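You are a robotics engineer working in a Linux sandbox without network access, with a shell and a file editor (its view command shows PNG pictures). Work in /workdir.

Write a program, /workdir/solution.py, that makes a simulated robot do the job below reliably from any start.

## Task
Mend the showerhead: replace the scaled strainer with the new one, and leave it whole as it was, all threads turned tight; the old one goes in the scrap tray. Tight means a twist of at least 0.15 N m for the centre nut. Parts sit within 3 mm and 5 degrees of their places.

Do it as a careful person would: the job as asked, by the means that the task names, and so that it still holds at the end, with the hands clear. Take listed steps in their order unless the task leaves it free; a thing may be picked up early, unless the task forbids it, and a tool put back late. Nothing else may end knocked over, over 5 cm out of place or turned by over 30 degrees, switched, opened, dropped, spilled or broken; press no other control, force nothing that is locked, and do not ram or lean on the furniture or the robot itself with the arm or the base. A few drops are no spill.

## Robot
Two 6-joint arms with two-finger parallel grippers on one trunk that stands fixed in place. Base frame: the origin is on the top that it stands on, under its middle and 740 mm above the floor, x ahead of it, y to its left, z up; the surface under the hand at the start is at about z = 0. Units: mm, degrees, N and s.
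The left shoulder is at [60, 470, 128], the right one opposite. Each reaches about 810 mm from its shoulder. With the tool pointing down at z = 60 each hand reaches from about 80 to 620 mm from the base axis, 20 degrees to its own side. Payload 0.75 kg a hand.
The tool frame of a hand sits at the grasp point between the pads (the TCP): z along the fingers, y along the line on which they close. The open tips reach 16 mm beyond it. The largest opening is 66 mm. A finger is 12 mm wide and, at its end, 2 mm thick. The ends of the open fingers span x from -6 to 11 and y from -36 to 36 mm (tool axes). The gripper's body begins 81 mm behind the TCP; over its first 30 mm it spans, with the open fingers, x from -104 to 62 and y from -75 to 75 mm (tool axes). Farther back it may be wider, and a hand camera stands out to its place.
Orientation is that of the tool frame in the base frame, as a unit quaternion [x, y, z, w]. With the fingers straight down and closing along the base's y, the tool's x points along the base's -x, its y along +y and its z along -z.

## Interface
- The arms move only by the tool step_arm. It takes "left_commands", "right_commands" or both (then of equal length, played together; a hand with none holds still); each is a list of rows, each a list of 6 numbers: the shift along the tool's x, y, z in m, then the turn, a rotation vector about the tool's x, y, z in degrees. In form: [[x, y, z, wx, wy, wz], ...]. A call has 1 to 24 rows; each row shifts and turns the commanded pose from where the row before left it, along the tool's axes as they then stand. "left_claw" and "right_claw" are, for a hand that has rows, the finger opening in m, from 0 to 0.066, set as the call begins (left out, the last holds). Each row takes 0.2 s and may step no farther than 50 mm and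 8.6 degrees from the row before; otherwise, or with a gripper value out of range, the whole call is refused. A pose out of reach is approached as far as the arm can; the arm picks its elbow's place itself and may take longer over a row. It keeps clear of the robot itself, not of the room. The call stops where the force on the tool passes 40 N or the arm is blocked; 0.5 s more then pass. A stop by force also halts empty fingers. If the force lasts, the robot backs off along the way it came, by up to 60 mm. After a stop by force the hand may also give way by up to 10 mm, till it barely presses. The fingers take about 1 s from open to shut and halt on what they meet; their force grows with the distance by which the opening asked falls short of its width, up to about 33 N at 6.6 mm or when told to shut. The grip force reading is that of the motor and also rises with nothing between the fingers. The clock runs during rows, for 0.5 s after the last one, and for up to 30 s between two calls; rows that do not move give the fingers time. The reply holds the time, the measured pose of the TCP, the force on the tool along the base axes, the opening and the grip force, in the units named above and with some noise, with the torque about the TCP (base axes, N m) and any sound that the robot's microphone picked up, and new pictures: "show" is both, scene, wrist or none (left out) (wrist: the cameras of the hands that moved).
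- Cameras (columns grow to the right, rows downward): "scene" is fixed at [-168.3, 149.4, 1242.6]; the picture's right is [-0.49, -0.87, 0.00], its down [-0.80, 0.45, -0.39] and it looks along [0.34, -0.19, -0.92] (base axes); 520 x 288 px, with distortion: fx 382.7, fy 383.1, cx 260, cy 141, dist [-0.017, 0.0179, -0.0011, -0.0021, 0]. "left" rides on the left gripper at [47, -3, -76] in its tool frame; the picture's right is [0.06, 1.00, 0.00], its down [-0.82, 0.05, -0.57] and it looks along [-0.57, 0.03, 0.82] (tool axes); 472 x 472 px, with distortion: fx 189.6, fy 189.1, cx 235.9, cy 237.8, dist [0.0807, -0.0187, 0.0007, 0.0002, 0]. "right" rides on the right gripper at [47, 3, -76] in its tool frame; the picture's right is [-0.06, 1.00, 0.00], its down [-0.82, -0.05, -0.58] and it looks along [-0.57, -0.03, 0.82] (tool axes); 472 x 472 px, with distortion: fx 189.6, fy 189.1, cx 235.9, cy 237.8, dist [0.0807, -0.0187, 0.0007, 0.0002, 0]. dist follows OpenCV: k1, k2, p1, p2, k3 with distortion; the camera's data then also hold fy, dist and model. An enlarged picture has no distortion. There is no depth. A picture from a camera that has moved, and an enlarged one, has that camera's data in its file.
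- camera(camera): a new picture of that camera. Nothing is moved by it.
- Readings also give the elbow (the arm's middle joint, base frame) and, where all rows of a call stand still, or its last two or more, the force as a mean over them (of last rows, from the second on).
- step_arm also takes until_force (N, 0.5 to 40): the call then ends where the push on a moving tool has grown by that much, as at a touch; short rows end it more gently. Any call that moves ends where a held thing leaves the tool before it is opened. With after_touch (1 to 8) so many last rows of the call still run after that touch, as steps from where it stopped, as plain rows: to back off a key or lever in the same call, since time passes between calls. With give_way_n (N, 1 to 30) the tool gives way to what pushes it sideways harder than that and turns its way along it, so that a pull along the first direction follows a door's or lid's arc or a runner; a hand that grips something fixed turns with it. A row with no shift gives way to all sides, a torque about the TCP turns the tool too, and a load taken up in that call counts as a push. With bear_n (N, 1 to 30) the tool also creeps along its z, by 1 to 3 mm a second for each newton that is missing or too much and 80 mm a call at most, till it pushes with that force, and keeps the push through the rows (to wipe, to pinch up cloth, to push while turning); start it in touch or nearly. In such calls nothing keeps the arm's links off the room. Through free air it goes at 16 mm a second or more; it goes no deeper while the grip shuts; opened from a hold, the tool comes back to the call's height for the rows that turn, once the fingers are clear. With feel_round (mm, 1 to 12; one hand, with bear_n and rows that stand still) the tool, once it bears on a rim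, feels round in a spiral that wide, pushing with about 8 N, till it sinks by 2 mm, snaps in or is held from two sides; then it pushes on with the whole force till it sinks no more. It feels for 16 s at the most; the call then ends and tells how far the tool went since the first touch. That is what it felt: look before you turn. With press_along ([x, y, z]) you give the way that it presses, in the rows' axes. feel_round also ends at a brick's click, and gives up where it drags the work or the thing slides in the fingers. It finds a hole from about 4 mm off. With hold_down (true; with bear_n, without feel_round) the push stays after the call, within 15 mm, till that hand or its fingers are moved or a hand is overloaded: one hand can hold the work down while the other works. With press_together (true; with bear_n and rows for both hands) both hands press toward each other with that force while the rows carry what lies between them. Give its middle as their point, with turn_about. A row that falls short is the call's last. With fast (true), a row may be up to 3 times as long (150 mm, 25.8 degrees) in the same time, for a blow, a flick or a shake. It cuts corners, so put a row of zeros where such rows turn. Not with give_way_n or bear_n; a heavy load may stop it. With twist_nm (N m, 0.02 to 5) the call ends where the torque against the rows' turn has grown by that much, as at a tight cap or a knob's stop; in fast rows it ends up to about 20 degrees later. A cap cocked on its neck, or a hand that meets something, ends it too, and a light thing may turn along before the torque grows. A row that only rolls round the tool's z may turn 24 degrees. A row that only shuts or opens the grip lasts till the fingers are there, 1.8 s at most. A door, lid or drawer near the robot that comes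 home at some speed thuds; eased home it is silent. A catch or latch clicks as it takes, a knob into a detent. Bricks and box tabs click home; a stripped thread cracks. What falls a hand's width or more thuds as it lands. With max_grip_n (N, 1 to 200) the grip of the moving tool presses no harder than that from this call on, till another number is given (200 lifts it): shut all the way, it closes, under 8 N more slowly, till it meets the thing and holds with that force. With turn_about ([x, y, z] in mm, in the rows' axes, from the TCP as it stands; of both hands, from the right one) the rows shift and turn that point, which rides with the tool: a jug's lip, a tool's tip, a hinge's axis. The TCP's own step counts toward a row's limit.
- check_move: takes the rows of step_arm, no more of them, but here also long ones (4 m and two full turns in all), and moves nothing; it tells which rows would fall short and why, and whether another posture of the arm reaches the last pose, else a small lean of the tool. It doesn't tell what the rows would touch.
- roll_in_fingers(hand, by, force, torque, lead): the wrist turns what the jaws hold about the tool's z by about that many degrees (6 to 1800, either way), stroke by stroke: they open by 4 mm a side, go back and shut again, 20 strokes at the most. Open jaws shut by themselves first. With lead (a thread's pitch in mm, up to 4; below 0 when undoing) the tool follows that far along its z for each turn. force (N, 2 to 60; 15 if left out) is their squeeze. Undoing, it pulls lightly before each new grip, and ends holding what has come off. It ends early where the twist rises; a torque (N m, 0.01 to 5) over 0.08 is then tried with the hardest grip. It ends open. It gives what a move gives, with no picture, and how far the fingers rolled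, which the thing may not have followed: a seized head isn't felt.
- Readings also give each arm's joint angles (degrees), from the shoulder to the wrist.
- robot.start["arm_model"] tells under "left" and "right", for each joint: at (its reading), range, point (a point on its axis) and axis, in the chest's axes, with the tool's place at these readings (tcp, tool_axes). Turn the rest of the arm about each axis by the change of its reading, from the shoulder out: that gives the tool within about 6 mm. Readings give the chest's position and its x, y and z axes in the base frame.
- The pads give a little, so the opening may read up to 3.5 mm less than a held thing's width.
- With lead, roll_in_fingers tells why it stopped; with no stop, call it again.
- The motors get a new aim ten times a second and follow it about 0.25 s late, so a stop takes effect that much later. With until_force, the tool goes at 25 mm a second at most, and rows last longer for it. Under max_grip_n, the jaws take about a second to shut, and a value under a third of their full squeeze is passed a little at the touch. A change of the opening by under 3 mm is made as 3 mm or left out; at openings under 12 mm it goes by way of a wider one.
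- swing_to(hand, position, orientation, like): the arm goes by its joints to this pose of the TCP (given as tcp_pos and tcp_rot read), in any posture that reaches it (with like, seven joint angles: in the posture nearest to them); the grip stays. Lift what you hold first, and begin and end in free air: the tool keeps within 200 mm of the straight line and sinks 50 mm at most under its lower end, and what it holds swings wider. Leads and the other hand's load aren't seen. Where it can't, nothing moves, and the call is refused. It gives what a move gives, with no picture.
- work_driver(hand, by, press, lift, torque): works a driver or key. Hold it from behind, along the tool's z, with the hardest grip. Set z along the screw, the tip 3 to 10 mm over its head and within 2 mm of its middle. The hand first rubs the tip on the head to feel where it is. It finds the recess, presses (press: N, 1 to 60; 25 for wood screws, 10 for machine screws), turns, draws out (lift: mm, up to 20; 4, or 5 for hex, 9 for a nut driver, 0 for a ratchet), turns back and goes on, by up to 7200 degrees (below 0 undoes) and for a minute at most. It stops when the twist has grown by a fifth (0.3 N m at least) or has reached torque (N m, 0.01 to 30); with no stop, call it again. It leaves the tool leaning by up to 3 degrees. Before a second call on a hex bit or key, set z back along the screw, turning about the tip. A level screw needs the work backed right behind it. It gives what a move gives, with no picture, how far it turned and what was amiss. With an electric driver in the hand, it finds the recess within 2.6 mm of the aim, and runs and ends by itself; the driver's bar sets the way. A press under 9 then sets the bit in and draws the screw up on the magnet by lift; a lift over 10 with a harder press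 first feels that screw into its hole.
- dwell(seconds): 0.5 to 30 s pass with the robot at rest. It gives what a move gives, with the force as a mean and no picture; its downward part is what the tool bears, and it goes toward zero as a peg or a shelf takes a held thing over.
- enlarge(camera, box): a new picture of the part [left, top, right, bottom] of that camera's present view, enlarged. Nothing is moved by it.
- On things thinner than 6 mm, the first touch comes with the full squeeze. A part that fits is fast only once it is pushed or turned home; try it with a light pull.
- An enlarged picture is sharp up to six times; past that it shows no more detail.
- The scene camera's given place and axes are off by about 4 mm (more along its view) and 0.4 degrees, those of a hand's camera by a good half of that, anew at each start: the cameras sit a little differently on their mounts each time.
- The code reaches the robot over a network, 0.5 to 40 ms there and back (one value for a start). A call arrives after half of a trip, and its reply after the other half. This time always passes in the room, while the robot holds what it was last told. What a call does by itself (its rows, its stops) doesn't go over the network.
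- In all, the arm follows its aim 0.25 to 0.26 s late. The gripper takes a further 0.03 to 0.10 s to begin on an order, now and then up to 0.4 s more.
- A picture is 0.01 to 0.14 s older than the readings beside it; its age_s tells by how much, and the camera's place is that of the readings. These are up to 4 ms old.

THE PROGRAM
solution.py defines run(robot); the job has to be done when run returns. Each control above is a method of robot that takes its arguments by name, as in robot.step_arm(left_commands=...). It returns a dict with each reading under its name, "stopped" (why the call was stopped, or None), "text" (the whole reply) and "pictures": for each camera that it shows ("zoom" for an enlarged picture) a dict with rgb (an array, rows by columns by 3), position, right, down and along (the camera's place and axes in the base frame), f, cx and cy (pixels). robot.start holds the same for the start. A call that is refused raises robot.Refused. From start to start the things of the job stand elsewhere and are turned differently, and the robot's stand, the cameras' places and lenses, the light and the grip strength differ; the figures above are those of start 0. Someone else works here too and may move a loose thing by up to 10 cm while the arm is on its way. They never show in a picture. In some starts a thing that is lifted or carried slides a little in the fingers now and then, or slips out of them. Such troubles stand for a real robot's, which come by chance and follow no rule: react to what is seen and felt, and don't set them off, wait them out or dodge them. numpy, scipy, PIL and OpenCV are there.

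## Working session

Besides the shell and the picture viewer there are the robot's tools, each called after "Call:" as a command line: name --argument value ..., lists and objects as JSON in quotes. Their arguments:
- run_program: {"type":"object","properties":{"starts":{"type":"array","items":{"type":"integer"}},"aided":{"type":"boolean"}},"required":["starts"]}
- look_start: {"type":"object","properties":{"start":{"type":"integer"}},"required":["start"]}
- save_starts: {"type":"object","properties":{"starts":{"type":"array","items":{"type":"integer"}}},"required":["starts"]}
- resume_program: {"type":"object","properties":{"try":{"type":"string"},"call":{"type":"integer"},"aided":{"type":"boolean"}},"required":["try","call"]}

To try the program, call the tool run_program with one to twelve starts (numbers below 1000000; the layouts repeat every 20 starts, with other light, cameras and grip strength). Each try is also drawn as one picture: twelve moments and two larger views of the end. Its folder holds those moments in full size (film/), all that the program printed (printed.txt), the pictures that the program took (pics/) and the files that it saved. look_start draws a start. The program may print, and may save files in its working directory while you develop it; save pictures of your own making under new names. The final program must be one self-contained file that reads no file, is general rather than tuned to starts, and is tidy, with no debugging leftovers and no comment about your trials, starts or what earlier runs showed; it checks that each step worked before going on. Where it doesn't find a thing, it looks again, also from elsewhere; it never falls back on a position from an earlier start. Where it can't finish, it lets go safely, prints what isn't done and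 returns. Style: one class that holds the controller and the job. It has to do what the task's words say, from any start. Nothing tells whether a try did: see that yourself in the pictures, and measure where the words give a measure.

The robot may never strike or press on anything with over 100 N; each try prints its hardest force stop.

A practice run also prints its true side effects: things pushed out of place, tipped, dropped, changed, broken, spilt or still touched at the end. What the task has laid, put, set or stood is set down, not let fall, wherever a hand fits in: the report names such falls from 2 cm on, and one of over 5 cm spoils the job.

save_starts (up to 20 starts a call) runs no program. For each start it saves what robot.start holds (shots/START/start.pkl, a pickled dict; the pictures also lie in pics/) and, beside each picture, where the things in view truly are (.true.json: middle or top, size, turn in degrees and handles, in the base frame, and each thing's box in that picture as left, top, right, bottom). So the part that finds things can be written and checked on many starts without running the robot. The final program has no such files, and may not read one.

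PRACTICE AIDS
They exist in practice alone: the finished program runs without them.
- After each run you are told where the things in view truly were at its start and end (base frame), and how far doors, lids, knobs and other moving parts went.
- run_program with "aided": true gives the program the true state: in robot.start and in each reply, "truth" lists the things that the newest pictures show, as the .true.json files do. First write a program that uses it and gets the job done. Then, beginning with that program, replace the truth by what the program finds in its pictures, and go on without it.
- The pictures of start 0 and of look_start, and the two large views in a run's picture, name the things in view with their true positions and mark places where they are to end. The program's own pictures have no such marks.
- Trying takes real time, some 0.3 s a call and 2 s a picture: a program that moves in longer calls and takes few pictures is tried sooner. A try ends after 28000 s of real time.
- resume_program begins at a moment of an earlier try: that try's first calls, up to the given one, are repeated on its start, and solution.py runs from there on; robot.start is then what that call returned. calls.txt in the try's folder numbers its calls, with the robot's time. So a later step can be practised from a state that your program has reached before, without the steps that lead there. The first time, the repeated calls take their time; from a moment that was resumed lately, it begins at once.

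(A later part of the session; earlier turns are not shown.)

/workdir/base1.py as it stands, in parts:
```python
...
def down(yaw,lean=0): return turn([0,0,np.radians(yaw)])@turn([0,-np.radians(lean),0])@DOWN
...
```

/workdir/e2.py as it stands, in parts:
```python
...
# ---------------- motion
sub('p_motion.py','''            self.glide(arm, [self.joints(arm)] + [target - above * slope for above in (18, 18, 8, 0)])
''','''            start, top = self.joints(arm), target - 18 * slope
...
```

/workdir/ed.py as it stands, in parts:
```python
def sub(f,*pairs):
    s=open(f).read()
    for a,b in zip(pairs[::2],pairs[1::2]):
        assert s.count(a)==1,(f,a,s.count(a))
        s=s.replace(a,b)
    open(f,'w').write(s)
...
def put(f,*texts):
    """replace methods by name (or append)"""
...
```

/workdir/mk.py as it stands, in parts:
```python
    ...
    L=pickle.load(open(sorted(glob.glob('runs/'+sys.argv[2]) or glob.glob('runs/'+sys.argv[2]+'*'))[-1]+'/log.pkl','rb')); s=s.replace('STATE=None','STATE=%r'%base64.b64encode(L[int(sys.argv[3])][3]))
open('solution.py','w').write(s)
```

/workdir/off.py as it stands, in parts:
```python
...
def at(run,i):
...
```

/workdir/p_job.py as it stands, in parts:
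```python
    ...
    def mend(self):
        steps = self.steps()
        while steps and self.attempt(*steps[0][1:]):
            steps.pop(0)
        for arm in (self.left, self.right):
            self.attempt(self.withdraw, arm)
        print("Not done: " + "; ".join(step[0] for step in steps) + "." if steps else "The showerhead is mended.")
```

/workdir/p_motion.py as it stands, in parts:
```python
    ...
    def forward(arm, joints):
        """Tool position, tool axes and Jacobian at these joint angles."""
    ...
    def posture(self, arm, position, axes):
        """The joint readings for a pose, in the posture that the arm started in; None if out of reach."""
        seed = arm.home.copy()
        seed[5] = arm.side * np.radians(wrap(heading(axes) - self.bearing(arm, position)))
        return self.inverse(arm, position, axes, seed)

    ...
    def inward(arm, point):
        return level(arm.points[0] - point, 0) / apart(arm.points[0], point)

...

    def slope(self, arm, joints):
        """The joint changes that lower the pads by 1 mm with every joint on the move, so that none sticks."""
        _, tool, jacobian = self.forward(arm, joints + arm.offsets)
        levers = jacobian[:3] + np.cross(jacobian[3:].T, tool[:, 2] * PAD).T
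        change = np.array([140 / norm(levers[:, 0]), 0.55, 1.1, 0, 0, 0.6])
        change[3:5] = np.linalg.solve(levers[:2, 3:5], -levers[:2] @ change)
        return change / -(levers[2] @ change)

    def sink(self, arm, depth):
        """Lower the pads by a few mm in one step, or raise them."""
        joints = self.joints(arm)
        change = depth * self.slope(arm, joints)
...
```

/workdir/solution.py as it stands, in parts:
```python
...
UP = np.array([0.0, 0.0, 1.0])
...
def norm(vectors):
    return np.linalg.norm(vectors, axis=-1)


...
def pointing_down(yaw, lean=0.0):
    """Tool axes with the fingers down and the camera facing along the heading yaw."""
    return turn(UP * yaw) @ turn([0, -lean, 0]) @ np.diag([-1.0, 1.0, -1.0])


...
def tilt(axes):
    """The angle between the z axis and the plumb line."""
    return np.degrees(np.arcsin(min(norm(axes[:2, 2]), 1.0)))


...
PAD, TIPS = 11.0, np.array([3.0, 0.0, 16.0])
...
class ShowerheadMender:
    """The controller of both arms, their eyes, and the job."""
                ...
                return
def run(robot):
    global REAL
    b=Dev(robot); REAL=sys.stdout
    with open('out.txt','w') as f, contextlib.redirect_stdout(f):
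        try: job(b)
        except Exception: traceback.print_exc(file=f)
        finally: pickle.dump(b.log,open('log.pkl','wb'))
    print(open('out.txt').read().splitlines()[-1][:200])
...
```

```bash
cd /workdir && cat p_hand.py p_fall.py
```

```text
    # ------------------------------------------------------------------ handling parts

    def obstacles(self, part):
        """All that is in the way of a hand with this part, as x, y, radius and top of upright cylinders."""
        things = [(*self.head[:2], 62, 28), (*self.head[:2], 53, BOWL_RIM + 1), (*self.head[:2], 14, 122),
                  (-20, 0, 50, 1000)]
        things += [(*other.place[:2], other.radius, other.place[2] + 17) for other in self.parts
                   if other is not part and other.place is not None and not other.fitted]
        if self.tray:
            things += [(x, y, 3, TRAY_RIM) for x, y in self.tray.walls]
        return np.array(things)

    def clearance(self, points, part):
        """How near these points come to an obstacle, or to the leaflet that leans behind the board."""
        things = self.obstacles(part)
        gaps = np.maximum(norm(points[:, None, :2] - things[:, :2]) - things[:, 2], points[:, 2:] - things[:, 3])
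        return min(gaps.min(), (self.far_edge + 15 + 0.45 * points[:, 2] - points[:, 0]).min())

    @staticmethod
    def grasp(part, lean=0.0):
        """The hold across a part, or its hub, that a hand with this lean gets."""
        axes = pointing_down(0, lean).T
        pads = part.pads + abs(lean) / 20 if abs(lean) < 90 else 5.0
        return SimpleNamespace(axes=axes, offset=[part.bias, 0, PAD] - axes @ UP * pads,
                               width=part.width, opening=part.opening)

    def stance(self, arm, part, place, hold, margin=3, frame=np.eye(3)):
        """The roomiest tool axes with which this hold has the part at a place, upright in the frame, or None."""
        options, bearing, shape = [], self.bearing(arm, place), gripper(hold.opening) - hold.offset
        for spin in range(-180, 180, 15):
            axes = frame @ turn(UP * (bearing + spin - heading(hold.axes.T))) @ hold.axes.T
            points, swing = place + shape @ axes.T, abs(wrap(heading(axes) - bearing))
            if swing < 151 and points[:, 2].min() > min(place[2], BOARD):
                options.append((self.clearance(points, part), swing / 20 + tilt(axes) / 3, axes))
        for room, _, axes in sorted(options, key=lambda option: option[1] - min(option[0], 20)):
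            position = place - axes @ hold.offset
            if room > margin and all(self.reaches(arm, position + height * UP, axes) for height in (0, 45)):
                if self.reaches(arm, self.overhead(arm, position, axes), axes):
                    return axes
        return None

    def choose_grasp(self, part, places, arms, leans=(0, 12, 24, 36)):
        """The hand and hold with the least lean that serve at all these places, or None."""
        for margin in (10, 3):
            for lean in leans:
                for arm in arms:
                    hold = self.grasp(part, lean)
                    if all(self.stance(arm, part, place, hold, margin) is not None for place in places):
                        return arm, hold
        return None

    def held_at(self, arm):
        tcp, tool = self.pose(arm)
        return tcp + tool @ arm.hold.offset

    def holding(self, arm):
        return arm.part is not None and -9 < self.gap(arm) - arm.hold.width < 4

    def grip(self, arm, part, force=None):
        """Shut the fingers on a part that is between them."""
        self.relax(arm)
        self.jaws(arm, 0, max_grip_n=force or part.force)
        if self.state[arm.name + "_finger_force"] < 6:
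            self.call("dwell", seconds=1.0)
        if abs(self.gap(arm) - part.width) > 3:
            raise RuntimeError(f"the fingers missed the {part.name}")
        self.relax(arm)
        tcp, tool = self.pose(arm)
        arm.part, arm.hold = part, self.grasp(part)
        arm.hold.axes, arm.hold.offset = tool.T @ part.axes, tool.T @ (part.place - tcp) * [1, 0, 1]

    def release(self, arm):
        """Open the fingers and note where the part was left."""
        part = arm.part
        self.relax(arm)
        part.place, part.axes = self.held_at(arm), turn(UP * heading(self.pose(arm)[1] @ arm.hold.axes))
        arm.part = None
        self.jaws(arm, part.opening)

    def see_hold(self, arm):
        """See how the part sits in the fingers now. False if it is too far askew to tell."""
        part, (tcp, tool) = arm.part, self.pose(arm)
        if not self.holding(arm):
            raise RuntimeError(f"the {part.name} has slipped out of the fingers")
        guess, part.axes = self.held_at(arm), tool @ arm.hold.axes
        view = self.look(arm, guess + 8 * UP, part.radius + 8)
        seen = self.recognise(view, part, guess, 8, 3) or self.recognise(view, part, guess - 6 * UP, 8, 3)
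        self.debug("hold", part.name, arm.hold.offset, seen and (tool.T @ (seen.place - tcp), turn_of(seen.axes), seen.share))
        if seen:
            arm.hold.offset = tool.T @ (seen.place - tcp)
            if part.holes is not None:
                arm.hold.axes = tool.T @ seen.axes
        return seen is not None

    def check_hold(self, arm):
        if not self.see_hold(arm):
            raise RuntimeError(f"the {arm.part.name} sits askew in the fingers")

    def note_place(self, part, seen):
        """Note where a loose part lies: on the table, on the board or in the tray."""
        in_tray = self.tray is not None and apart(seen.place, self.tray.place) < 50
        ground = TRAY_FLOOR if in_tray else BOARD if seen.place[2] > 0.35 * BOARD else 0.0
        part.place, part.axes = level(seen.place, ground), turn(UP * heading(seen.axes))

    def locate(self, part):
        """Look for a part whose place isn't known, on the stud first, and stand it upright if it has fallen."""
        if part.place is None:
            self.visit_head()
            self.on_stud(part)
        for _ in range(3):
            if part.place is not None:
                return
            seen = self.hunt(part)
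            part.place, part.axes = seen.place, seen.axes
            if seen.axes[2, 2] > 0 and seen.place[2] + part.radius * norm(seen.axes[:2, 2]) < BOARD + 5:
                self.note_place(part, seen)
                return
            self.salvage(part)
        raise RuntimeError(f"the {part.name} does not stay upright")

    def confirm(self, arm, part):
        """Look at a loose part from where the hand is; it must be about where it was."""
        before, part.place = part.place, None
        seen = self.sight(arm, part, before, depth=4)
        self.debug("confirm", part.name, before, seen)
        if seen:
            self.note_place(part, seen)
        if seen is None or apart(part.place, before) > 15:
            raise RuntimeError(f"the {part.name} is not where it was")

    def take(self, arm, part, hold):
        """Pick up a loose part."""
        axes = self.stance(arm, part, part.place, hold)
        for above in (45, 20):
            self.travel(arm, part.place + above * UP - axes @ hold.offset, axes, claw=part.opening)
            self.confirm(arm, part)
        self.reach_for(arm, part, axes, hold)
        self.move(arm, self.pose(arm)[0] + 12 * UP, step=4.0)
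        self.check_hold(arm)

    def lower(self, arm, place, axes):
        """Lower the held part gently till it rests. False if that is short of the place."""
        height = self.held_at(arm)[2] - place[2]
        while height > 8:
            self.move(arm, place + max(4.0, height - 14) * UP - axes @ arm.hold.offset, axes, step=3.0)
            before, height = height, self.held_at(arm)[2] - place[2]
            if height > before - 4:
                break
        for _ in range(2):
            if height > -0.5:
                self.sink(arm, min(height + 1.5, 7.0))
                height = self.held_at(arm)[2] - place[2]
        self.debug("lowered", arm.part.name, self.held_at(arm) - place)
        return height < 3 or self.see_hold(arm) and self.held_at(arm)[2] < place[2] + 3

    def set_down(self, arm, place):
        """Set the held part down on the board or in the tray; one that sits askew is left where it rests."""
        part = arm.part
        for above in (32, 16):
            axes = self.stance(arm, part, place, arm.hold, margin=0)
            if axes is None:
                self.bare &= apart(self.board, place) > 10
                raise RuntimeError(f"there is no way to set the {part.name} down")
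            self.travel(arm, place + above * UP - axes @ arm.hold.offset, axes)
            upright = self.see_hold(arm)
        if not self.lower(arm, place, axes) and upright:
            self.bare &= apart(self.board, place) > part.radius
            raise RuntimeError(f"something lies under the {part.name}")
        self.release(arm)
        part.spot = None
        self.move(arm, self.pose(arm)[0] + 35 * UP, axes, step=5.0)
        self.confirm(arm, part)

    def lift_off(self, part):
        """Take the uppermost part off the stud."""
        arm = self.main
        self.visit_head()
        if not self.on_stud(part):
            raise RuntimeError(f"the {part.name} is not on the stud")
        if part.holes is not None and part.yaw is None:
            part.yaw = heading(part.axes)
        part.place[2] = part.seat
        axes = pointing_down(self.bearing(arm, self.head))
        self.reach_for(arm, part, axes, self.grasp(part))
        self.draw_up(axes)

    def draw_up(self, axes):
        """Draw the held part up the stud and clear of it."""
        arm = self.main
        self.move(arm, level(self.head, STUD_TOP + 8) - axes @ arm.hold.offset, axes, step=2.5)
        self.check_hold(arm)
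        if arm.part is self.nut and not self.see_head():
            raise RuntimeError("the showerhead came up with the centre nut")
        arm.part.fitted = False

    def slip_on(self, yaw, seat):
        """Slip the held part over the stud and down to this height, with the tool at about this yaw."""
        arm = self.main
        self.travel(arm, level(self.head + 85 * self.inward(arm, self.head), TRAVEL),
                    pointing_down(self.bearing(arm, self.head)))
        if self.stud_in(self.look(arm, level(self.head, STUD_TOP), 25), 3) is None:
            raise RuntimeError("the stud is not where it was")
        for offset in [np.zeros(3)] * 3 + list(ring(0.8, 4)) + list(ring(1.6, 6)):
            for _ in range(2):
                axes = turn(UP * (yaw - heading(arm.hold.axes.T))) @ arm.hold.axes.T
                if apart(self.held_at(arm), self.head) > 5:
                    self.travel(arm, level(self.head, STUD_TOP + 12) - axes @ arm.hold.offset, axes)
                    self.check_hold(arm)
            if tilt(axes) > 8:
                raise RuntimeError(f"the {arm.part.name} has tipped in the fingers")
            mouth = level(self.head, STUD_TOP) + offset
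            self.settle(arm, mouth + 3 * UP, axes, arm.hold.offset, across=0.55, height=2.0)
            for _ in range(2):
                if self.held_at(arm)[2] > STUD_TOP - 2.8:
                    self.sink(arm, self.held_at(arm)[2] - STUD_TOP + 4.5)
                    self.debug("slip", arm.part.name, self.held_at(arm) - mouth)
            self.check_hold(arm)
            if self.held_at(arm)[2] < STUD_TOP - 2.5 and apart(self.held_at(arm), self.head) < 2.5:
                arm.part.fitted, arm.part.place = True, level(self.head, seat)
                if not self.lower(arm, level(mouth, seat), axes):
                    raise RuntimeError(f"the {arm.part.name} does not go all the way down")
                return
        raise RuntimeError(f"the {arm.part.name} does not go on the stud")

    def let_go(self):
        """Leave whatever a hand holds in a safe place."""
        for arm in (self.left, self.right):
            part = arm.part
            if part is None:
                if self.gap(arm) < 41:
                    self.jaws(arm, 55)
            elif not self.holding(arm):
                arm.part = part.place = None
                part.fitted = False
                self.jaws(arm, part.opening)
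            elif part.fitted:
                self.lower(arm, part.place, self.pose(arm)[1])
                self.release(arm)
            elif arm.hold.axes[2, 2] > -0.5:
                self.lay_down(arm)
            else:
                self.set_down(arm, self.free_spot(part, [arm]))
            self.rise(arm)

    def reach_for(self, arm, part, axes, hold):
        """Bring the open fingers down round a part, and grip it."""
        if abs(self.gap(arm) - part.opening) > 3:
            self.jaws(arm, part.opening)
        self.settle(arm, part.place + 16 * UP, axes, hold.offset, across=2.0, height=3.0)
        self.settle(arm, part.place, axes, hold.offset, across=0.9)
        self.grip(arm, part)


    # ------------------------------------------------------------------ fallen parts

    @staticmethod
    def edge_field(view, point, blur):
        """The edges in a view as complex numbers of twice their angle, blurred by so many mm at the point."""
        sigma = max(0.8, blur * view.focal[0] / norm(point - view.position))
        dy, dx = np.gradient(cv2.GaussianBlur(view.rgb.astype(np.float32), (0, 0), sigma) * sigma, axis=(0, 1))
        return np.pad(((dx + 1j * dy) ** 2).sum(2) / ((dx * dx + dy * dy).sum(2) + 25), 1)

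    def match(self, part, poses, views, fields, count):
        """How well edges of all directions follow the part's own in the best views; a pose is its middle and axis."""
        middle, axis = poses[:, None, :3], poses[:, None, 3:]
        (outer, half), circle, scores = part.edges[0], ring(1, count), []
        for view, field in zip(views, fields):
            across = unit(np.cross(axis, view.position - middle))
            spokes = circle[:, :1] * across + circle[:, 1:2] * np.cross(axis, across)
            lines = [(middle + side * outer * across + half * axis * [[-0.5], [0.5]], axis, half * count / 30)
                     for side in (-1, 1)]
            for radius, height in part.edges:
                points = middle + height * axis + radius * spokes
                rays = view.position - points
                face, flank = np.sum(rays * axis, 2) * height > 0, np.sum(rays * spokes, 2) > 0
                weights = (face ^ flank) + 0.4 * (face & flank) if radius == outer else 0.4 * face
                lines.append((points, np.roll(spokes, count // 4, 1), weights * radius ** 0.5))
            votes = lopsided = total = 0
            for points, tangents, weights in lines:
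                pixels = self.project(view, points)
                along = (self.project(view, points + 0.2 * tangents) - pixels) @ [1, 1j] + 1e-9
                x, y = np.clip(pixels + 1.5, 0, len(field) - 1).astype(int).T
                fits = -weights * (field[y, x].T * along.conj() / along).real
                votes, lopsided = votes + fits.sum(1), lopsided + np.sum(fits * along / along.conj(), 1)
                total = total + np.sum(weights + 0 * fits, 1)
            scores.append((votes - 0.5 * abs(lopsided)) / total)
        return np.sort(scores, 0)[-3:].mean(0)

    def fit_pose(self, part, views, centre, reach):
        """The pose of a part that lies any way up within reach of the centre, or None."""
        random = np.random.default_rng(0)
        poses = np.c_[centre + reach * random.uniform(-1, 1, (24000, 3)), unit(random.normal(size=(24000, 3)))]
        known = cKDTree([thing[:2] for thing in self.obstacles(part) if thing[2] > 10])

        def rate(tried):
            return self.match(part, tried, views, fields, count) * (known.query(tried[:, :2])[0] > 15)

        for blur, count, kept in ((2.5, 16, 1200), (1.2, 32, 200), (0.6, 48, 40)):
            fields = [self.edge_field(view, centre, blur) for view in views]
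            poses = poses[np.argsort(-np.concatenate([rate(some) for some in np.array_split(poses, 20)]))[:kept]]
            scores = rate(poses)
            for step in blur * np.geomspace(2, 0.4, 60):
                tried = poses + random.normal(size=poses.shape) * np.repeat([step, 1.5 * step / part.radius], 3)
                tried[:, 3:] = unit(tried[:, 3:]) * random.choice([1, 1, 1, -1], (kept, 1))
                gains = rate(tried) - scores
                poses[gains > 0], scores = tried[gains > 0], scores + np.maximum(gains, 0)
        middle, axis = poses[scores.argmax()].reshape(2, 3)
        if part in (self.old, self.new):
            axis = axis * np.sign(axis[2])
        axes = turn(unit(np.cross(UP, axis)) * np.degrees(np.arccos(axis[2])))
        half = part.edges[0][1] * axis
        tinted = any(self.tinted(view, part, middle + face, axes) for view in views for face in (half, -half))
        self.debug("pose", part.name, centre, len(views), float(scores.max()), tinted, middle, axis)
        return SimpleNamespace(place=middle - half, axes=axes) if scores.max() > 0.5 and tinted else None

    def strays(self, part):
        """Where a lost part may be, as centre and reach: at whatever is new on the board, the showerhead, the tray."""
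        *_, bare = self.board_maps(self.main)
        outline = cv2.convexHull(cv2.findNonZero(np.uint8(ndimage.binary_opening(bare, iterations=4))))
        covered = (cv2.fillConvexPoly(np.zeros(bare.shape, np.uint8), outline, 1) > 0) & ~bare
        for thing in [*self.obstacles(part), level(self.tray.place, 45)]:
            covered &= apart(self.board, thing[:3]) > thing[2] + 8
        size = ndimage.distance_transform_edt(covered)
        for _ in range(4):
            if size.max() >= 2:
                place = self.board.reshape(-1, 3)[size.argmax()]
                self.debug("stray", place, size.max())
                size[apart(self.board, place) < 45] = 0
                yield place + 20 * UP, np.array([35, 35, 25])
        yield level(self.head, BOWL_RIM), np.array([55, 55, 25])
        yield level(self.tray.place, TRAY_RIM), np.array([55, 55, 20])

    def close_views(self, point, radius):
        """Enlarged pictures of a ball round the point, from all sides that the nearer hand gets to."""
        arm, views = min(self.left, self.right, key=lambda arm: apart(arm.points[0], point)), []
        for swing in (-120, -60, 0, 60, 120):
            axes = pointing_down(self.bearing(arm, point) + swing)
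            position = self.overhead(arm, point + 50 * axes[:, 0] + 80 * UP, axes)
            if self.reaches(arm, position, axes) and self.clearance(position + gripper(66) @ axes.T, None) > 8:
                self.travel(arm, position, axes, claw=66)
                views.append(self.look(arm, point, radius))
        return views

    def hunt(self, part):
        """The pose of a part that may have fallen."""
        for centre, reach in self.strays(part):
            views = self.close_views(centre, part.radius + reach[0])
            seen = self.fit_pose(part, views, centre, reach) if len(views) > 1 else None
            if seen:
                return seen
        return self.search(self.main, part, BOARD, 5)

    @staticmethod
    def pinch(part, side, pitch):
        """The hold on a part's two faces at its edge, with the fingers pitched against them by so much."""
        half, swing = part.edges[0][1], turn([pitch * side, 0, 0])
        axes = swing @ turn([90 * side, 0, 0])
        return SimpleNamespace(axes=axes, offset=TIPS + swing @ UP * (part.radius - 15) - axes @ UP * half,
                               width=2 * half, opening=2 * half + 18)

    def salvage(self, part):
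        """Pick up a part that lies askew, in whatever way there is room for, and put it down more upright."""
        holds = [self.grasp(part, lean) for lean in (0, 18, -18, 36)]
        holds += [self.pinch(part, side, pitch) for pitch in (0, 12, -12, 24, -24, 38, -38) for side in (1, -1)
                  if abs(pitch) < part.radius]
        holds += [self.grasp(part, lean) for lean in (-130, -138) if part is self.nut]
        for margin, hold, arm in itertools.product((2, -8), holds, (self.main, self.helper)):
            axes = self.stance(arm, part, part.place, hold, margin, part.axes)
            if axes is not None:
                break
        else:
            part.place = None
            raise RuntimeError(f"there is no way to pick up the {part.name}")
        self.debug("salvage", arm.name, margin, turn_of(hold.axes), axes[:, 2], heading(axes))
        position, part.place = part.place - axes @ hold.offset, None
        self.travel(arm, position - 30 * axes[:, 2] + 20 * UP, axes, claw=hold.opening)
        self.settle(arm, position - 30 * axes[:, 2], axes, np.zeros(3), across=2.0, height=2.0)
        self.move(arm, position, axes, step=3.0)
        self.debug("there", self.pose(arm)[0] - position)
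        self.jaws(arm, 0, max_grip_n=part.force)
        side = -round(hold.axes[1, 2])
        arm.part, arm.hold = part, self.pinch(part, side, 0) if side else hold
        self.move(arm, position + 45 * UP - 15 * axes[:, 2], axes, step=4.0)
        self.debug("lifted", self.gap(arm))
        self.travel(arm, self.overhead(arm, level(position, HOIST), axes), axes)
        self.let_go()

    def lay_down(self, arm):
        """Set a part that is held edgeways on its lowest edge, open, and lower it on one finger till it lies."""
        part, hold = arm.part, arm.hold
        slant = pointing_down(0) @ turn(50 * unit(np.cross(UP, hold.axes[:, 2])))
        tips = (13 - part.radius) * unit(level(slant[:, 2], 0)) + (5 + 0.4 * hold.opening) * UP
        last = SimpleNamespace(axes=slant.T, offset=TIPS - slant.T @ tips, opening=hold.opening)
        spot = self.free_spot(part, [arm], last)
        axes = self.stance(arm, part, spot, last)
        ahead, normal = unit(level(axes[:, 2], 0)), axes @ hold.axes[:, 2]
        contact = spot + part.radius * (ahead - unit(normal * normal[2] - UP)) - axes @ hold.offset
        self.travel(arm, self.overhead(arm, level(contact, HOIST), axes), axes)
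        self.move(arm, contact + 20 * UP, axes, step=12.0)
        self.settle(arm, contact + UP, axes, np.zeros(3), across=3.0, height=1.5)
        self.debug("contact", self.pose(arm)[0] - contact, self.gap(arm))
        arm.part = None
        self.jaws(arm, hold.opening)
        self.move(arm, spot - axes @ last.offset, axes, step=3.0)
        self.move(arm, spot - axes @ last.offset - 20 * ahead, axes, step=2.0)
        self.debug("laid", self.pose(arm)[0] - (spot - axes @ last.offset - 20 * ahead))
```

```bash
cd /workdir && cat p_job.py; cat ed.py off.py jloc.py fl.py st2.py fallset.py
```

```text
    # ------------------------------------------------------------------ the centre nut

    def torque(self):
        """The twist that the main hand gives, clockwise from above."""
        return self.state[self.main.name + "_ft_torque"][2]

    def grip_nut(self, swing, force):
        """Grip the nut on its thread, with the wrist so far anticlockwise of its middle."""
        arm, nut = self.main, self.nut
        if apart(self.pose(arm)[0], self.head) > 25:
            self.visit_head(swing)
        roll = swing - wrap(heading(self.pose(arm)[1]) - self.bearing(arm, self.head))
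        self.twist(arm, roll, pace=23.0, claw=nut.opening)
        if not self.see_head():
            self.visit_head(swing)
        if not self.on_stud(nut):
            raise RuntimeError("the centre nut is not on the stud")
        self.nut_height = np.clip(self.nut_height, nut.place[2] - 1, nut.place[2] + 1)
        nut.place[2] = self.nut_height
        self.settle(arm, nut.place, pointing_down(self.bearing(arm, self.head) + swing), self.grasp(nut).offset, 0.9)
        self.grip(arm, nut, force)

    def unscrew(self):
        """Undo the nut stroke by stroke, with a light push that steadies the showerhead, till a light pull lifts it."""
        arm, pull = self.main, 4.0
        for _ in range(24):
            self.grip_nut(-STROKE / 2, 14 if self.nut.seat + 0.5 < self.nut_height < THREAD_START - 0.7 else 30)
            nearly_off = self.nut_height > THREAD_START - 0.7
            if not nearly_off:
                self.sink(arm, 1.0)
            if not (self.twist(arm, 20, pace=4.0) and self.twist(arm, STROKE - 20, rise=2.0 * nearly_off)):
                raise RuntimeError(self.state["stopped"])
            self.debug("unscrewed", self.nut_height, self.held_at(arm) - self.head, self.gap(arm))
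            if nearly_off:
                if self.held_at(arm)[2] < THREAD_START + 2:
                    self.sink(arm, -pull)
                self.debug("pull", self.held_at(arm) - self.head)
                if self.held_at(arm)[2] > THREAD_START + 2:
                    self.draw_up(pointing_down(heading(self.pose(arm)[1])))
                    return
                pull = min(pull + 0.5, 6.0)
            self.nut_height = min(self.nut_height + LEAD * STROKE / 360, THREAD_START)
            self.release(arm)
        raise RuntimeError("the centre nut does not come off")

    def screw(self, pace):
        """One clockwise stroke with a light push. False if it ended on a rising twist."""
        arm = self.main
        self.sink(arm, 1.0)
        roll = self.joints(arm)[5]
        free = self.twist(arm, -STROKE, pace=pace, twist_nm=0.15)
        self.nut_height = max(self.nut_height - LEAD * abs(self.joints(arm)[5] - roll) / (2 * np.pi), self.nut.seat)
        if free:
            self.idle_torques.append(self.torque())
        self.debug("screwed", free, self.nut_height, self.held_at(arm) - self.head, self.gap(arm), self.torque())
        self.release(arm)
        return free

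    def tighten(self):
        """Turn the gripped nut on in small steps. True once the measured twist is enough."""
        arm, idle = self.main, max(np.median(self.idle_torques or [0.0]), 0.0)
        for _ in range(40):
            self.twist(arm, -1.2)
            self.debug("tight", self.torque(), idle, np.degrees(arm.aim - self.joints(arm))[5], self.gap(arm))
            if self.torque() > idle + TIGHT:
                return self.holding(arm)
        return False

    def refit_nut(self):
        """Set the nut on the stud, run it down with a light grip, and tighten it on its seat."""
        arm, nut, binds = self.main, self.nut, 0
        self.locate(nut)
        if not nut.fitted:
            self.fetch(nut)
            self.slip_on(self.bearing(arm, self.head) + STROKE / 2, THREAD_START)
            self.nut_height = THREAD_START
            self.screw(12.0)
        for _ in range(20):
            self.grip_nut(STROKE / 2, 12)
            if self.screw(20.0 if self.nut_height > nut.seat + 1.2 else 5.0):
                continue
            if self.nut_height > nut.seat + 1.2:
                binds += 1
                if binds > 2:
                    break
                continue
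            self.grip_nut(0, 33)
            tight = self.tighten()
            self.release(arm)
            if tight:
                return
        self.unscrew()
        raise RuntimeError("the centre nut does not run down its thread")

    # ------------------------------------------------------------------ the job

    def take_stock(self):
        """Make sure of the tray, the new strainer and room for the parts before anything is taken apart."""
        self.find_tray()
        self.free_spot(self.new, [self.left])
        self.new.spot = None
        self.note_place(self.new, self.search(self.left, self.new, BOARD, 5))
        self.bring_near(self.new)
        if self.main is self.left:
            self.free_spot(self.old, [self.main, self.helper])
        for part in (self.plate, self.spreader):
            self.free_spot(part, [self.main])

    def bring_near(self, part):
        """See to it that a loose part lies where the main hand can take it upright."""
        if self.stance(self.main, part, part.place, self.grasp(part), margin=6) is not None:
            return
        choice = self.choose_grasp(part, [part.place], [self.main, self.helper])
        if choice is None:
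            part.place = None
            raise RuntimeError(f"the {part.name} is out of reach")
        arm, hold = choice
        spot = self.free_spot(part, [arm] if arm is self.main else [arm, self.main])
        self.take(arm, part, hold)
        self.set_down(arm, spot)

    def fetch(self, part):
        """Take a fresh look at the stud, and pick up the part that is to go on it."""
        self.bring_near(part)
        self.visit_head()
        self.take(self.main, part, self.grasp(part))

    def remove(self, part):
        """Take a part off the showerhead and lay it on the board."""
        if not part.fitted:
            self.locate(part)
        if part.fitted:
            spot = self.free_spot(part, [self.main])
            if part is self.nut:
                self.unscrew()
            else:
                self.lift_off(part)
            self.set_down(self.main, spot)

    def scrap(self):
        """Take the old strainer out and lay it in the tray, by way of the board if that is too far."""
        old = self.old
        if not old.fitted:
            self.locate(old)
        self.find_tray()
        if old.fitted:
            direct = self.stance(self.main, old, self.tray.place, self.grasp(old)) is not None
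            spot = self.tray.place if direct else self.free_spot(old, [self.main, self.helper])
            self.lift_off(old)
            self.set_down(self.main, spot)
        if apart(old.place, self.tray.place) > 40:
            choice = self.choose_grasp(old, [old.place, self.tray.place], [self.right, self.left])
            if choice is None:
                raise RuntimeError("the scrap tray is out of reach")
            self.take(choice[0], old, choice[1])
            self.set_down(choice[0], self.tray.place)

    def refit(self, part):
        """Put a part on the stud, and see that it sits and is turned as it was."""
        arm = self.main
        self.locate(part)
        if not part.fitted:
            self.fetch(part)
            yaw = self.bearing(arm, self.head)
            if part.yaw is not None:
                swing = wrap(part.yaw + heading(arm.hold.axes.T) - yaw)
                yaw += swing if abs(swing) < 160 else wrap(swing, part.period)
            self.slip_on(yaw, part.seat)
        for corrections_left in (2, 1, 0):
            if arm.part:
                self.release(arm)
                self.move(arm, self.overhead(arm, self.head, self.pose(arm)[1]), step=5.0)
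            self.visit_head()
            if not self.on_stud(part) or part.place[2] > part.seat + 3:
                raise RuntimeError(f"the {part.name} is not in its seat")
            error = 0.0 if part.yaw is None else wrap(part.yaw - heading(part.axes), part.period)
            if abs(error) < 2.5 or not corrections_left:
                return
            self.reach_for(arm, part, pointing_down(self.bearing(arm, self.head)), self.grasp(part))
            self.twist(arm, error, pace=2.0)

    def check_tray(self):
        """See that the old strainer still lies in the tray, and put it there if not."""
        arm = self.find_tray()
        seen, self.old.place = self.sight(arm, self.old, self.tray.place, depth=4), None
        if seen:
            self.note_place(self.old, seen)
        if seen is None or apart(self.old.place, self.tray.place) > 40:
            self.scrap()

    def attempt(self, step, *arguments):
        """Do a step; after a mishap, let go safely and take it up again."""
        for _ in range(6):
            try:
                self.let_go()
                step(*arguments)
                return True
            except RuntimeError as mishap:
                print(f"Trouble: {mishap}.")
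        return False

    def steps(self):
        return [("find the showerhead", self.survey),
                ("find the tray and the new strainer", self.take_stock),
                ("undo the centre nut", self.remove, self.nut),
                ("take off the spray plate", self.remove, self.plate),
                ("take out the water spreader", self.remove, self.spreader),
                ("lay the scaled strainer in the tray", self.scrap),
                ("fit the new strainer", self.refit, self.new),
                ("refit the water spreader", self.refit, self.spreader),
                ("refit the spray plate", self.refit, self.plate),
                ("screw the centre nut on tight", self.refit_nut),
                ("check the scrap tray", self.check_tray)]

    def mend(self):
        steps = self.steps()
        while steps and self.attempt(*steps[0][1:]):
            steps.pop(0)
        for arm in (self.left, self.right):
            self.attempt(self.withdraw, arm)
        print("Not done: " + "; ".join(step[0] for step in steps) + "." if steps else "The showerhead is mended.")
def sub(f,*pairs):
    s=open(f).read()
    for a,b in zip(pairs[::2],pairs[1::2]):
        assert s.count(a)==1,(f,a,s.count(a))
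        s=s.replace(a,b)
    open(f,'w').write(s)
import re
def put(f,*texts):
    """replace methods by name (or append)"""
    s=open(f).read()
    for t in texts:
        t=t.strip('\n')+'\n'; name=re.search(r'def (\w+)\(',t).group(1)
        m=re.search(r'(    @staticmethod\n)?    def %s\(.*?\n(?=\n    [@d#]|\n*\Z)'%name,s,re.S)
        s=s[:m.start()]+t+s[m.end():] if m else s.rstrip('\n')+'\n\n'+t+'\n'
    open(f,'w').write(s)
import pickle,glob,cv2,numpy as np
exec(''.join(open(f).read() for f in open('parts.txt').read().split()))
np.set_printoptions(suppress=True,precision=2,linewidth=200)
from mont import mont
_c={}
ShowerheadMender.debug=lambda s,*a:None
def load(run):
    if run not in _c: _c.clear(); _c[run]=pickle.load(open(sorted(glob.glob('runs/'+run+('' if 'start' in run else '*')))[-1]+'/log.pkl','rb'))
    return _c[run]
def at(run,i):
    L=load(run); b=ShowerheadMender.__new__(ShowerheadMender); b.__dict__.update(pickle.loads(L[i][3]))
    b.board=grid(np.array([300,0,BOARD]),100,4.0); b.bare=np.unpackbits(b.bare)[:201*201].reshape(201,201)>0 if hasattr(b,'bare') else np.zeros((201,201),bool)
    for p,z in zip(b.parts,PARTS.values()): vars(p).update(z)
    for a in (b.left,b.right): a.lens.rgb=np.zeros((472,472,3),np.uint8)
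    b.state=[e[2] for e in L[:i+1] if 'left_tcp_pos' in e[2]][-1]; v=None;a=None
    for c,p in L[i][2]['pictures'].items():
        v=b.make_view({**p,'rgb':cv2.imdecode(p['rgb'],1)}); c=L[i][1].get('camera',c)
        if c!='scene': a=getattr(b,c); v=b.in_room(a,b.in_tool(a,v))
    return b,a,v
def top(b,v,c,half,res,circles=()):
    g=np.arange(-half,half+1e-6,res); X,Y=np.meshgrid(g,g)
    u=b.project(v,np.stack([c[0]-Y,c[1]-X,np.full_like(X,c[2])],-1)).astype(np.float32)
    im=cv2.remap(v.rgb,u[...,0],u[...,1],cv2.INTER_CUBIC)[:,:,::-1].copy()
    for r in circles:
        for p in ring(r,36): cv2.circle(im,(int(round((p[0]+half)/res)),int(round((p[1]+half)/res))),1,(0,0,255),-1)
    return im
def job(b):
    b.let_go()
    for p in b.parts[::-1]:
        if not p.fitted and p.place is None:
            for k in range(2):
                try: b.let_go(); b.locate(p); print(len(b.log)-1,p.name,p.place,file=REAL); break
                except RuntimeError as e: print(len(b.log)-1,' '.join(f.name for f in traceback.extract_tb(e.__traceback__)[1:]),e,file=REAL)
    print('end')
from off import *
import sys,re
# fl.py run...: the story of each fall
for run in sys.argv[1:]:
    L=load(run); print('##',run); name=None
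    for l in open('runs/'+run+'/out.txt'):
        l=l.rstrip()
        m=re.match(r'DROP (\d+) (\w+ \w+)',l)
        if m: name=m.group(2)
        else: m=re.match(r'\s+(\d+) pose (\w+ \w+)',l)
        if m:
            t=[t for e in L[:int(m.group(1))+1] for t in e[2].get('truth') or [] if t['name']==m.group(2)][-1]
            h=[t for e in L[:int(m.group(1))+1] for t in e[2].get('truth') or [] if t['name']=='showerhead'][-1]
            print(re.sub(r' +',' ',l),'| TRUE',np.subtract(t['centre'],level(h['centre'],0)),t['tilt'])
        elif re.match(r'\s+\d+ (salvage|lifted)|Trouble: (?!inj)',l): print(re.sub(r' +',' ',l))
from off import *
import time
rng=np.random.default_rng(1)
ShowerheadMender.debug=lambda s,*a:print('   ',*a)
class Stop(Exception): pass
def tr(*a,**k): raise Stop
for run,i,key,wide,close,t in pickle.load(open('fallset.pkl','rb')):
    if not close: continue
    b,_,_=at(run,i); part=getattr(b,key); c=np.array(t['centre']); b.travel=tr
    for a in (b.left,b.right): a.limits[4,0]=np.radians(14)
    print(run,key,t['tilt'],c-b.head)
    seen=b.fit_pose(part,close,c+rng.uniform(-15,15,3),np.array([35,35,25]))
    if not seen: continue
    part.place,part.axes=seen.place,seen.axes; t0=time.time()
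    try: b.salvage(part)
    except Stop: pass
    except RuntimeError as e: print(e)
    print('    %.1fs'%(time.time()-t0))
from off import *
out=[]
for run,i,key in [('024_start3',207,'plate'),('024_start3',237,'spreader'),('024_start5',223,'spreader'),('024_start5',252,'old'),('024_start1',241,'spreader'),('024_start1',271,'old'),('024_start10',199,'plate'),('024_start17',225,'plate'),('024_start17',280,'old'),('024_start9',245,'spreader'),('024_start18',180,'nut')]:
    L=load(run); wide=[];close=[]
    for j in range(i,min(i+12,len(L))):
        for k,p in L[j][2]['pictures'].items():
            b,a,v=at(run,j); part=getattr(b,key)
            for x in L[j][2]['truth']:
                if x['name']==part.name and 'centre' in x: t=x
            if k=='zoom': close.append(v)
            elif k!='scene' and len(wide)<2: wide.append(v)
    if run=='024_start9': close=[]
    out.append((run,i,key,wide,close,t))
pickle.dump(out,open('fallset.pkl','wb'))
```

```bash
cd /workdir && cat > mkfinal.py <<'E'
import re
s=''.join(open(f).read().rstrip('\n')+'\n\n' for f in open('parts.txt').read().split())
s=re.sub(r'(?m)^ *self\.debug\(.*\n','',s)
s=re.sub(r'\n\n\n+(    \S)',r'\n\n\1',s)
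s=s.rstrip('\n')+'\n\n\ndef run(robot):\n    ShowerheadMender(robot).mend()\n'
open('solution.py','w').write(s)
compile(s,'solution.py','exec')
print(len(s.splitlines()),'lines; longest',max(map(len,s.splitlines())))
E
tail -5 p_hand.py | cat -A | cut -c1-100; head -3 p_fall.py | cut -c1-100; head -2 p_job.py
python3 - <<'E'
from ed import *
put('p_motion.py','''
    def slope(self, arm, joints):
        """The joint changes that lower the pads by 1 mm, if possible with every joint on the move, so none sticks."""
        _, tool, jacobian = self.forward(arm, joints + arm.offsets)
        if tilt(tool) > 40 or abs(tool[:, 2] @ np.cross(UP, self.inward(arm, _))) > 0.4:
            return np.linalg.lstsq(jacobian, np.r_[-UP, 0, 0, 0], rcond=None)[0]
        levers = jacobian[:3] + np.cross(jacobian[3:].T, tool[:, 2] * PAD).T
        change = np.array([140 / norm(levers[:, 0]), 0.55, 1.1, 0, 0, 0.6])
        change[3:5] = np.linalg.solve(levers[:2, 3:5], -levers[:2] @ change)
        return change / -(levers[2] @ change)
''') if 0 else None
E
cat > t7.py <<'E'
from off import *
b,_,_=at('029_start33',100)
rng=np.random.default_rng(0)
for lean in (0,12,24,36,50,65):
    r=[]
    for k in range(300):
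        p=np.array([rng.uniform(130,450),rng.uniform(-300,100),rng.uniform(20,130)])
        ax=pointing_down(rng.uniform(-180,180),lean)
        q=b.posture(b.right,p,ax)
        if q is None: continue
        J=b.forward(b.right,q)[2]
        r.append((np.degrees(abs(b.slope(b.right,q)).max()),np.degrees(norm(J[3:]@b.slope(b.right,q))),np.degrees(abs(np.linalg.solve(J,[0,0,-1,0,0,0])).max())))
    print(lean,len(r),np.percentile(r,[50,90,97,100],axis=0).T.round(2).tolist())
E
python3 t7.py
```

```text
            self.jaws(arm, part.opening)$
        self.settle(arm, part.place + 16 * UP, axes, hold.offset, across=2.0, height=3.0)$
        self.settle(arm, part.place, axes, hold.offset, across=0.9)$
        self.grip(arm, part)$
$

    # ------------------------------------------------------------------ fallen parts

    # ------------------------------------------------------------------ the centre nut

0 260 [[0.19, 0.26, 0.3, 0.36], [0.08, 0.1, 0.13, 0.17], [0.17, 0.21, 0.29, 0.75]]
12 257 [[0.2, 0.28, 0.34, 0.43], [0.09, 0.14, 0.18, 0.28], [0.17, 0.21, 0.24, 1.71]]
24 250 [[0.21, 0.33, 0.47, 1.18], [0.11, 0.22, 0.36, 1.2], [0.16, 0.2, 0.25, 0.46]]
36 231 [[0.22, 0.43, 0.78, 2.05], [0.15, 0.46, 0.8, 2.04], [0.15, 0.25, 0.31, 0.58]]
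50 203 [[0.22, 1.94, 3.77, 15.03], [0.2, 2.01, 4.02, 16.18], [0.15, 0.43, 0.59, 0.86]]
65 197 [[0.24, 3.1, 16.13, 497.96], [0.29, 3.42, 17.89, 530.64], [0.15, 0.3, 0.41, 0.59]]
```

```bash
cd /workdir && python3 - <<'E'
from ed import *
put('p_motion.py','''
    def slope(self, arm, joints):
        """The joint changes that lower the pads by 1 mm with every joint on the move, so that none sticks."""
        _, tool, jacobian = self.forward(arm, joints + arm.offsets)
        levers = jacobian[:3] + np.cross(jacobian[3:].T, tool[:, 2] * PAD).T
        change = np.array([140 / norm(levers[:, 0]), 0.55, 1.1, 0, 0, 0.6])
        change[3:5] = np.linalg.solve(levers[:2, 3:5], -levers[:2] @ change)
        change /= -(levers[2] @ change)
        # A hand that leans far over would swing too much that way, so it goes straight down.
        return change if abs(change).max() < np.radians(0.45) else np.linalg.solve(jacobian, np.r_[-UP, 0, 0, 0])
''')
E
python3 mkfinal.py && grep -n "debug" solution.py
```

```text
1433 lines; longest 120
```

Call:
run_program --starts '[38,39]'

```text
start 38: the program ran to its end; ended at 898 s after 582 calls; force stops 0; side effects: none; picture: runs/030_start38/film.png
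truly, at the start (base frame, mm): new strainer middle [417.0, 332.0, 18.0], turned 38.0 degrees; spray plate middle [265.0, 60.0, 97.0], turned -90.0 degrees; centre nut middle [265.0, 60.0, 112.0], turned -90.0 degrees; scrap tray top [345.0, -140.0, 15.0], turned -90.0 degrees; showerhead middle [265.0, 60.0, 63.0], turned -90.0 degrees; showerhead work board middle [275.0, 60.0, 6.0], turned -90.0 degrees; scrap tray middle [345.0, -140.0, 24.0], turned -90.0 degrees; showerhead leaflet middle [549.0, 77.0, 133.0], turned -89.0 degrees
truly, at the end (base frame, mm): water spreader middle [265.0, 59.0, 83.0], turned -88.0 degrees; spray plate middle [264.0, 59.0, 97.0], turned -90.0 degrees; centre nut middle [265.0, 59.0, 112.0], turned 174.0 degrees; scaled strainer middle [344.0, -141.0, 22.0], turned 48.0 degrees; scrap tray top [345.0, -140.0, 15.0], turned -90.0 degrees; scrap tray middle [345.0, -140.0, 24.0], turned -90.0 degrees; showerhead middle [265.0, 59.0, 63.0], turned -90.0 degrees; showerhead work board middle [275.0, 59.0, 6.0], turned -90.0 degrees
The showerhead is mended.

start 39: the program ran to its end; ended at 889 s after 592 calls; force stops 0; side effects: none; picture: runs/030_start39/film.png
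truly, at the start (base frame, mm): new strainer middle [378.0, 190.0, 18.0], turned 93.0 degrees; spray plate middle [365.0, -40.0, 97.0], turned -90.0 degrees; centre nut middle [365.0, -40.0, 112.0], turned -90.0 degrees; scrap tray top [445.0, -240.0, 15.0], turned -90.0 degrees; showerhead middle [365.0, -40.0, 63.0], turned -90.0 degrees; showerhead work board middle [375.0, -40.0, 6.0], turned -90.0 degrees; scrap tray middle [445.0, -240.0, 24.0], turned -90.0 degrees; showerhead leaflet middle [645.0, -40.0, 133.0], turned -90.0 degrees
truly, at the end (base frame, mm): new strainer middle [365.0, -41.0, 70.0], turned -124.0 degrees; spray plate middle [365.0, -40.0, 97.0], turned -90.0 degrees; centre nut middle [365.0, -40.0, 112.0], turned 70.0 degrees; scaled strainer middle [445.0, -239.0, 22.0], turned -114.0 degrees; scrap tray top [445.0, -240.0, 15.0], turned -90.0 degrees; scrap tray middle [445.0, -240.0, 24.0], turned -90.0 degrees
The showerhead is mended.
```

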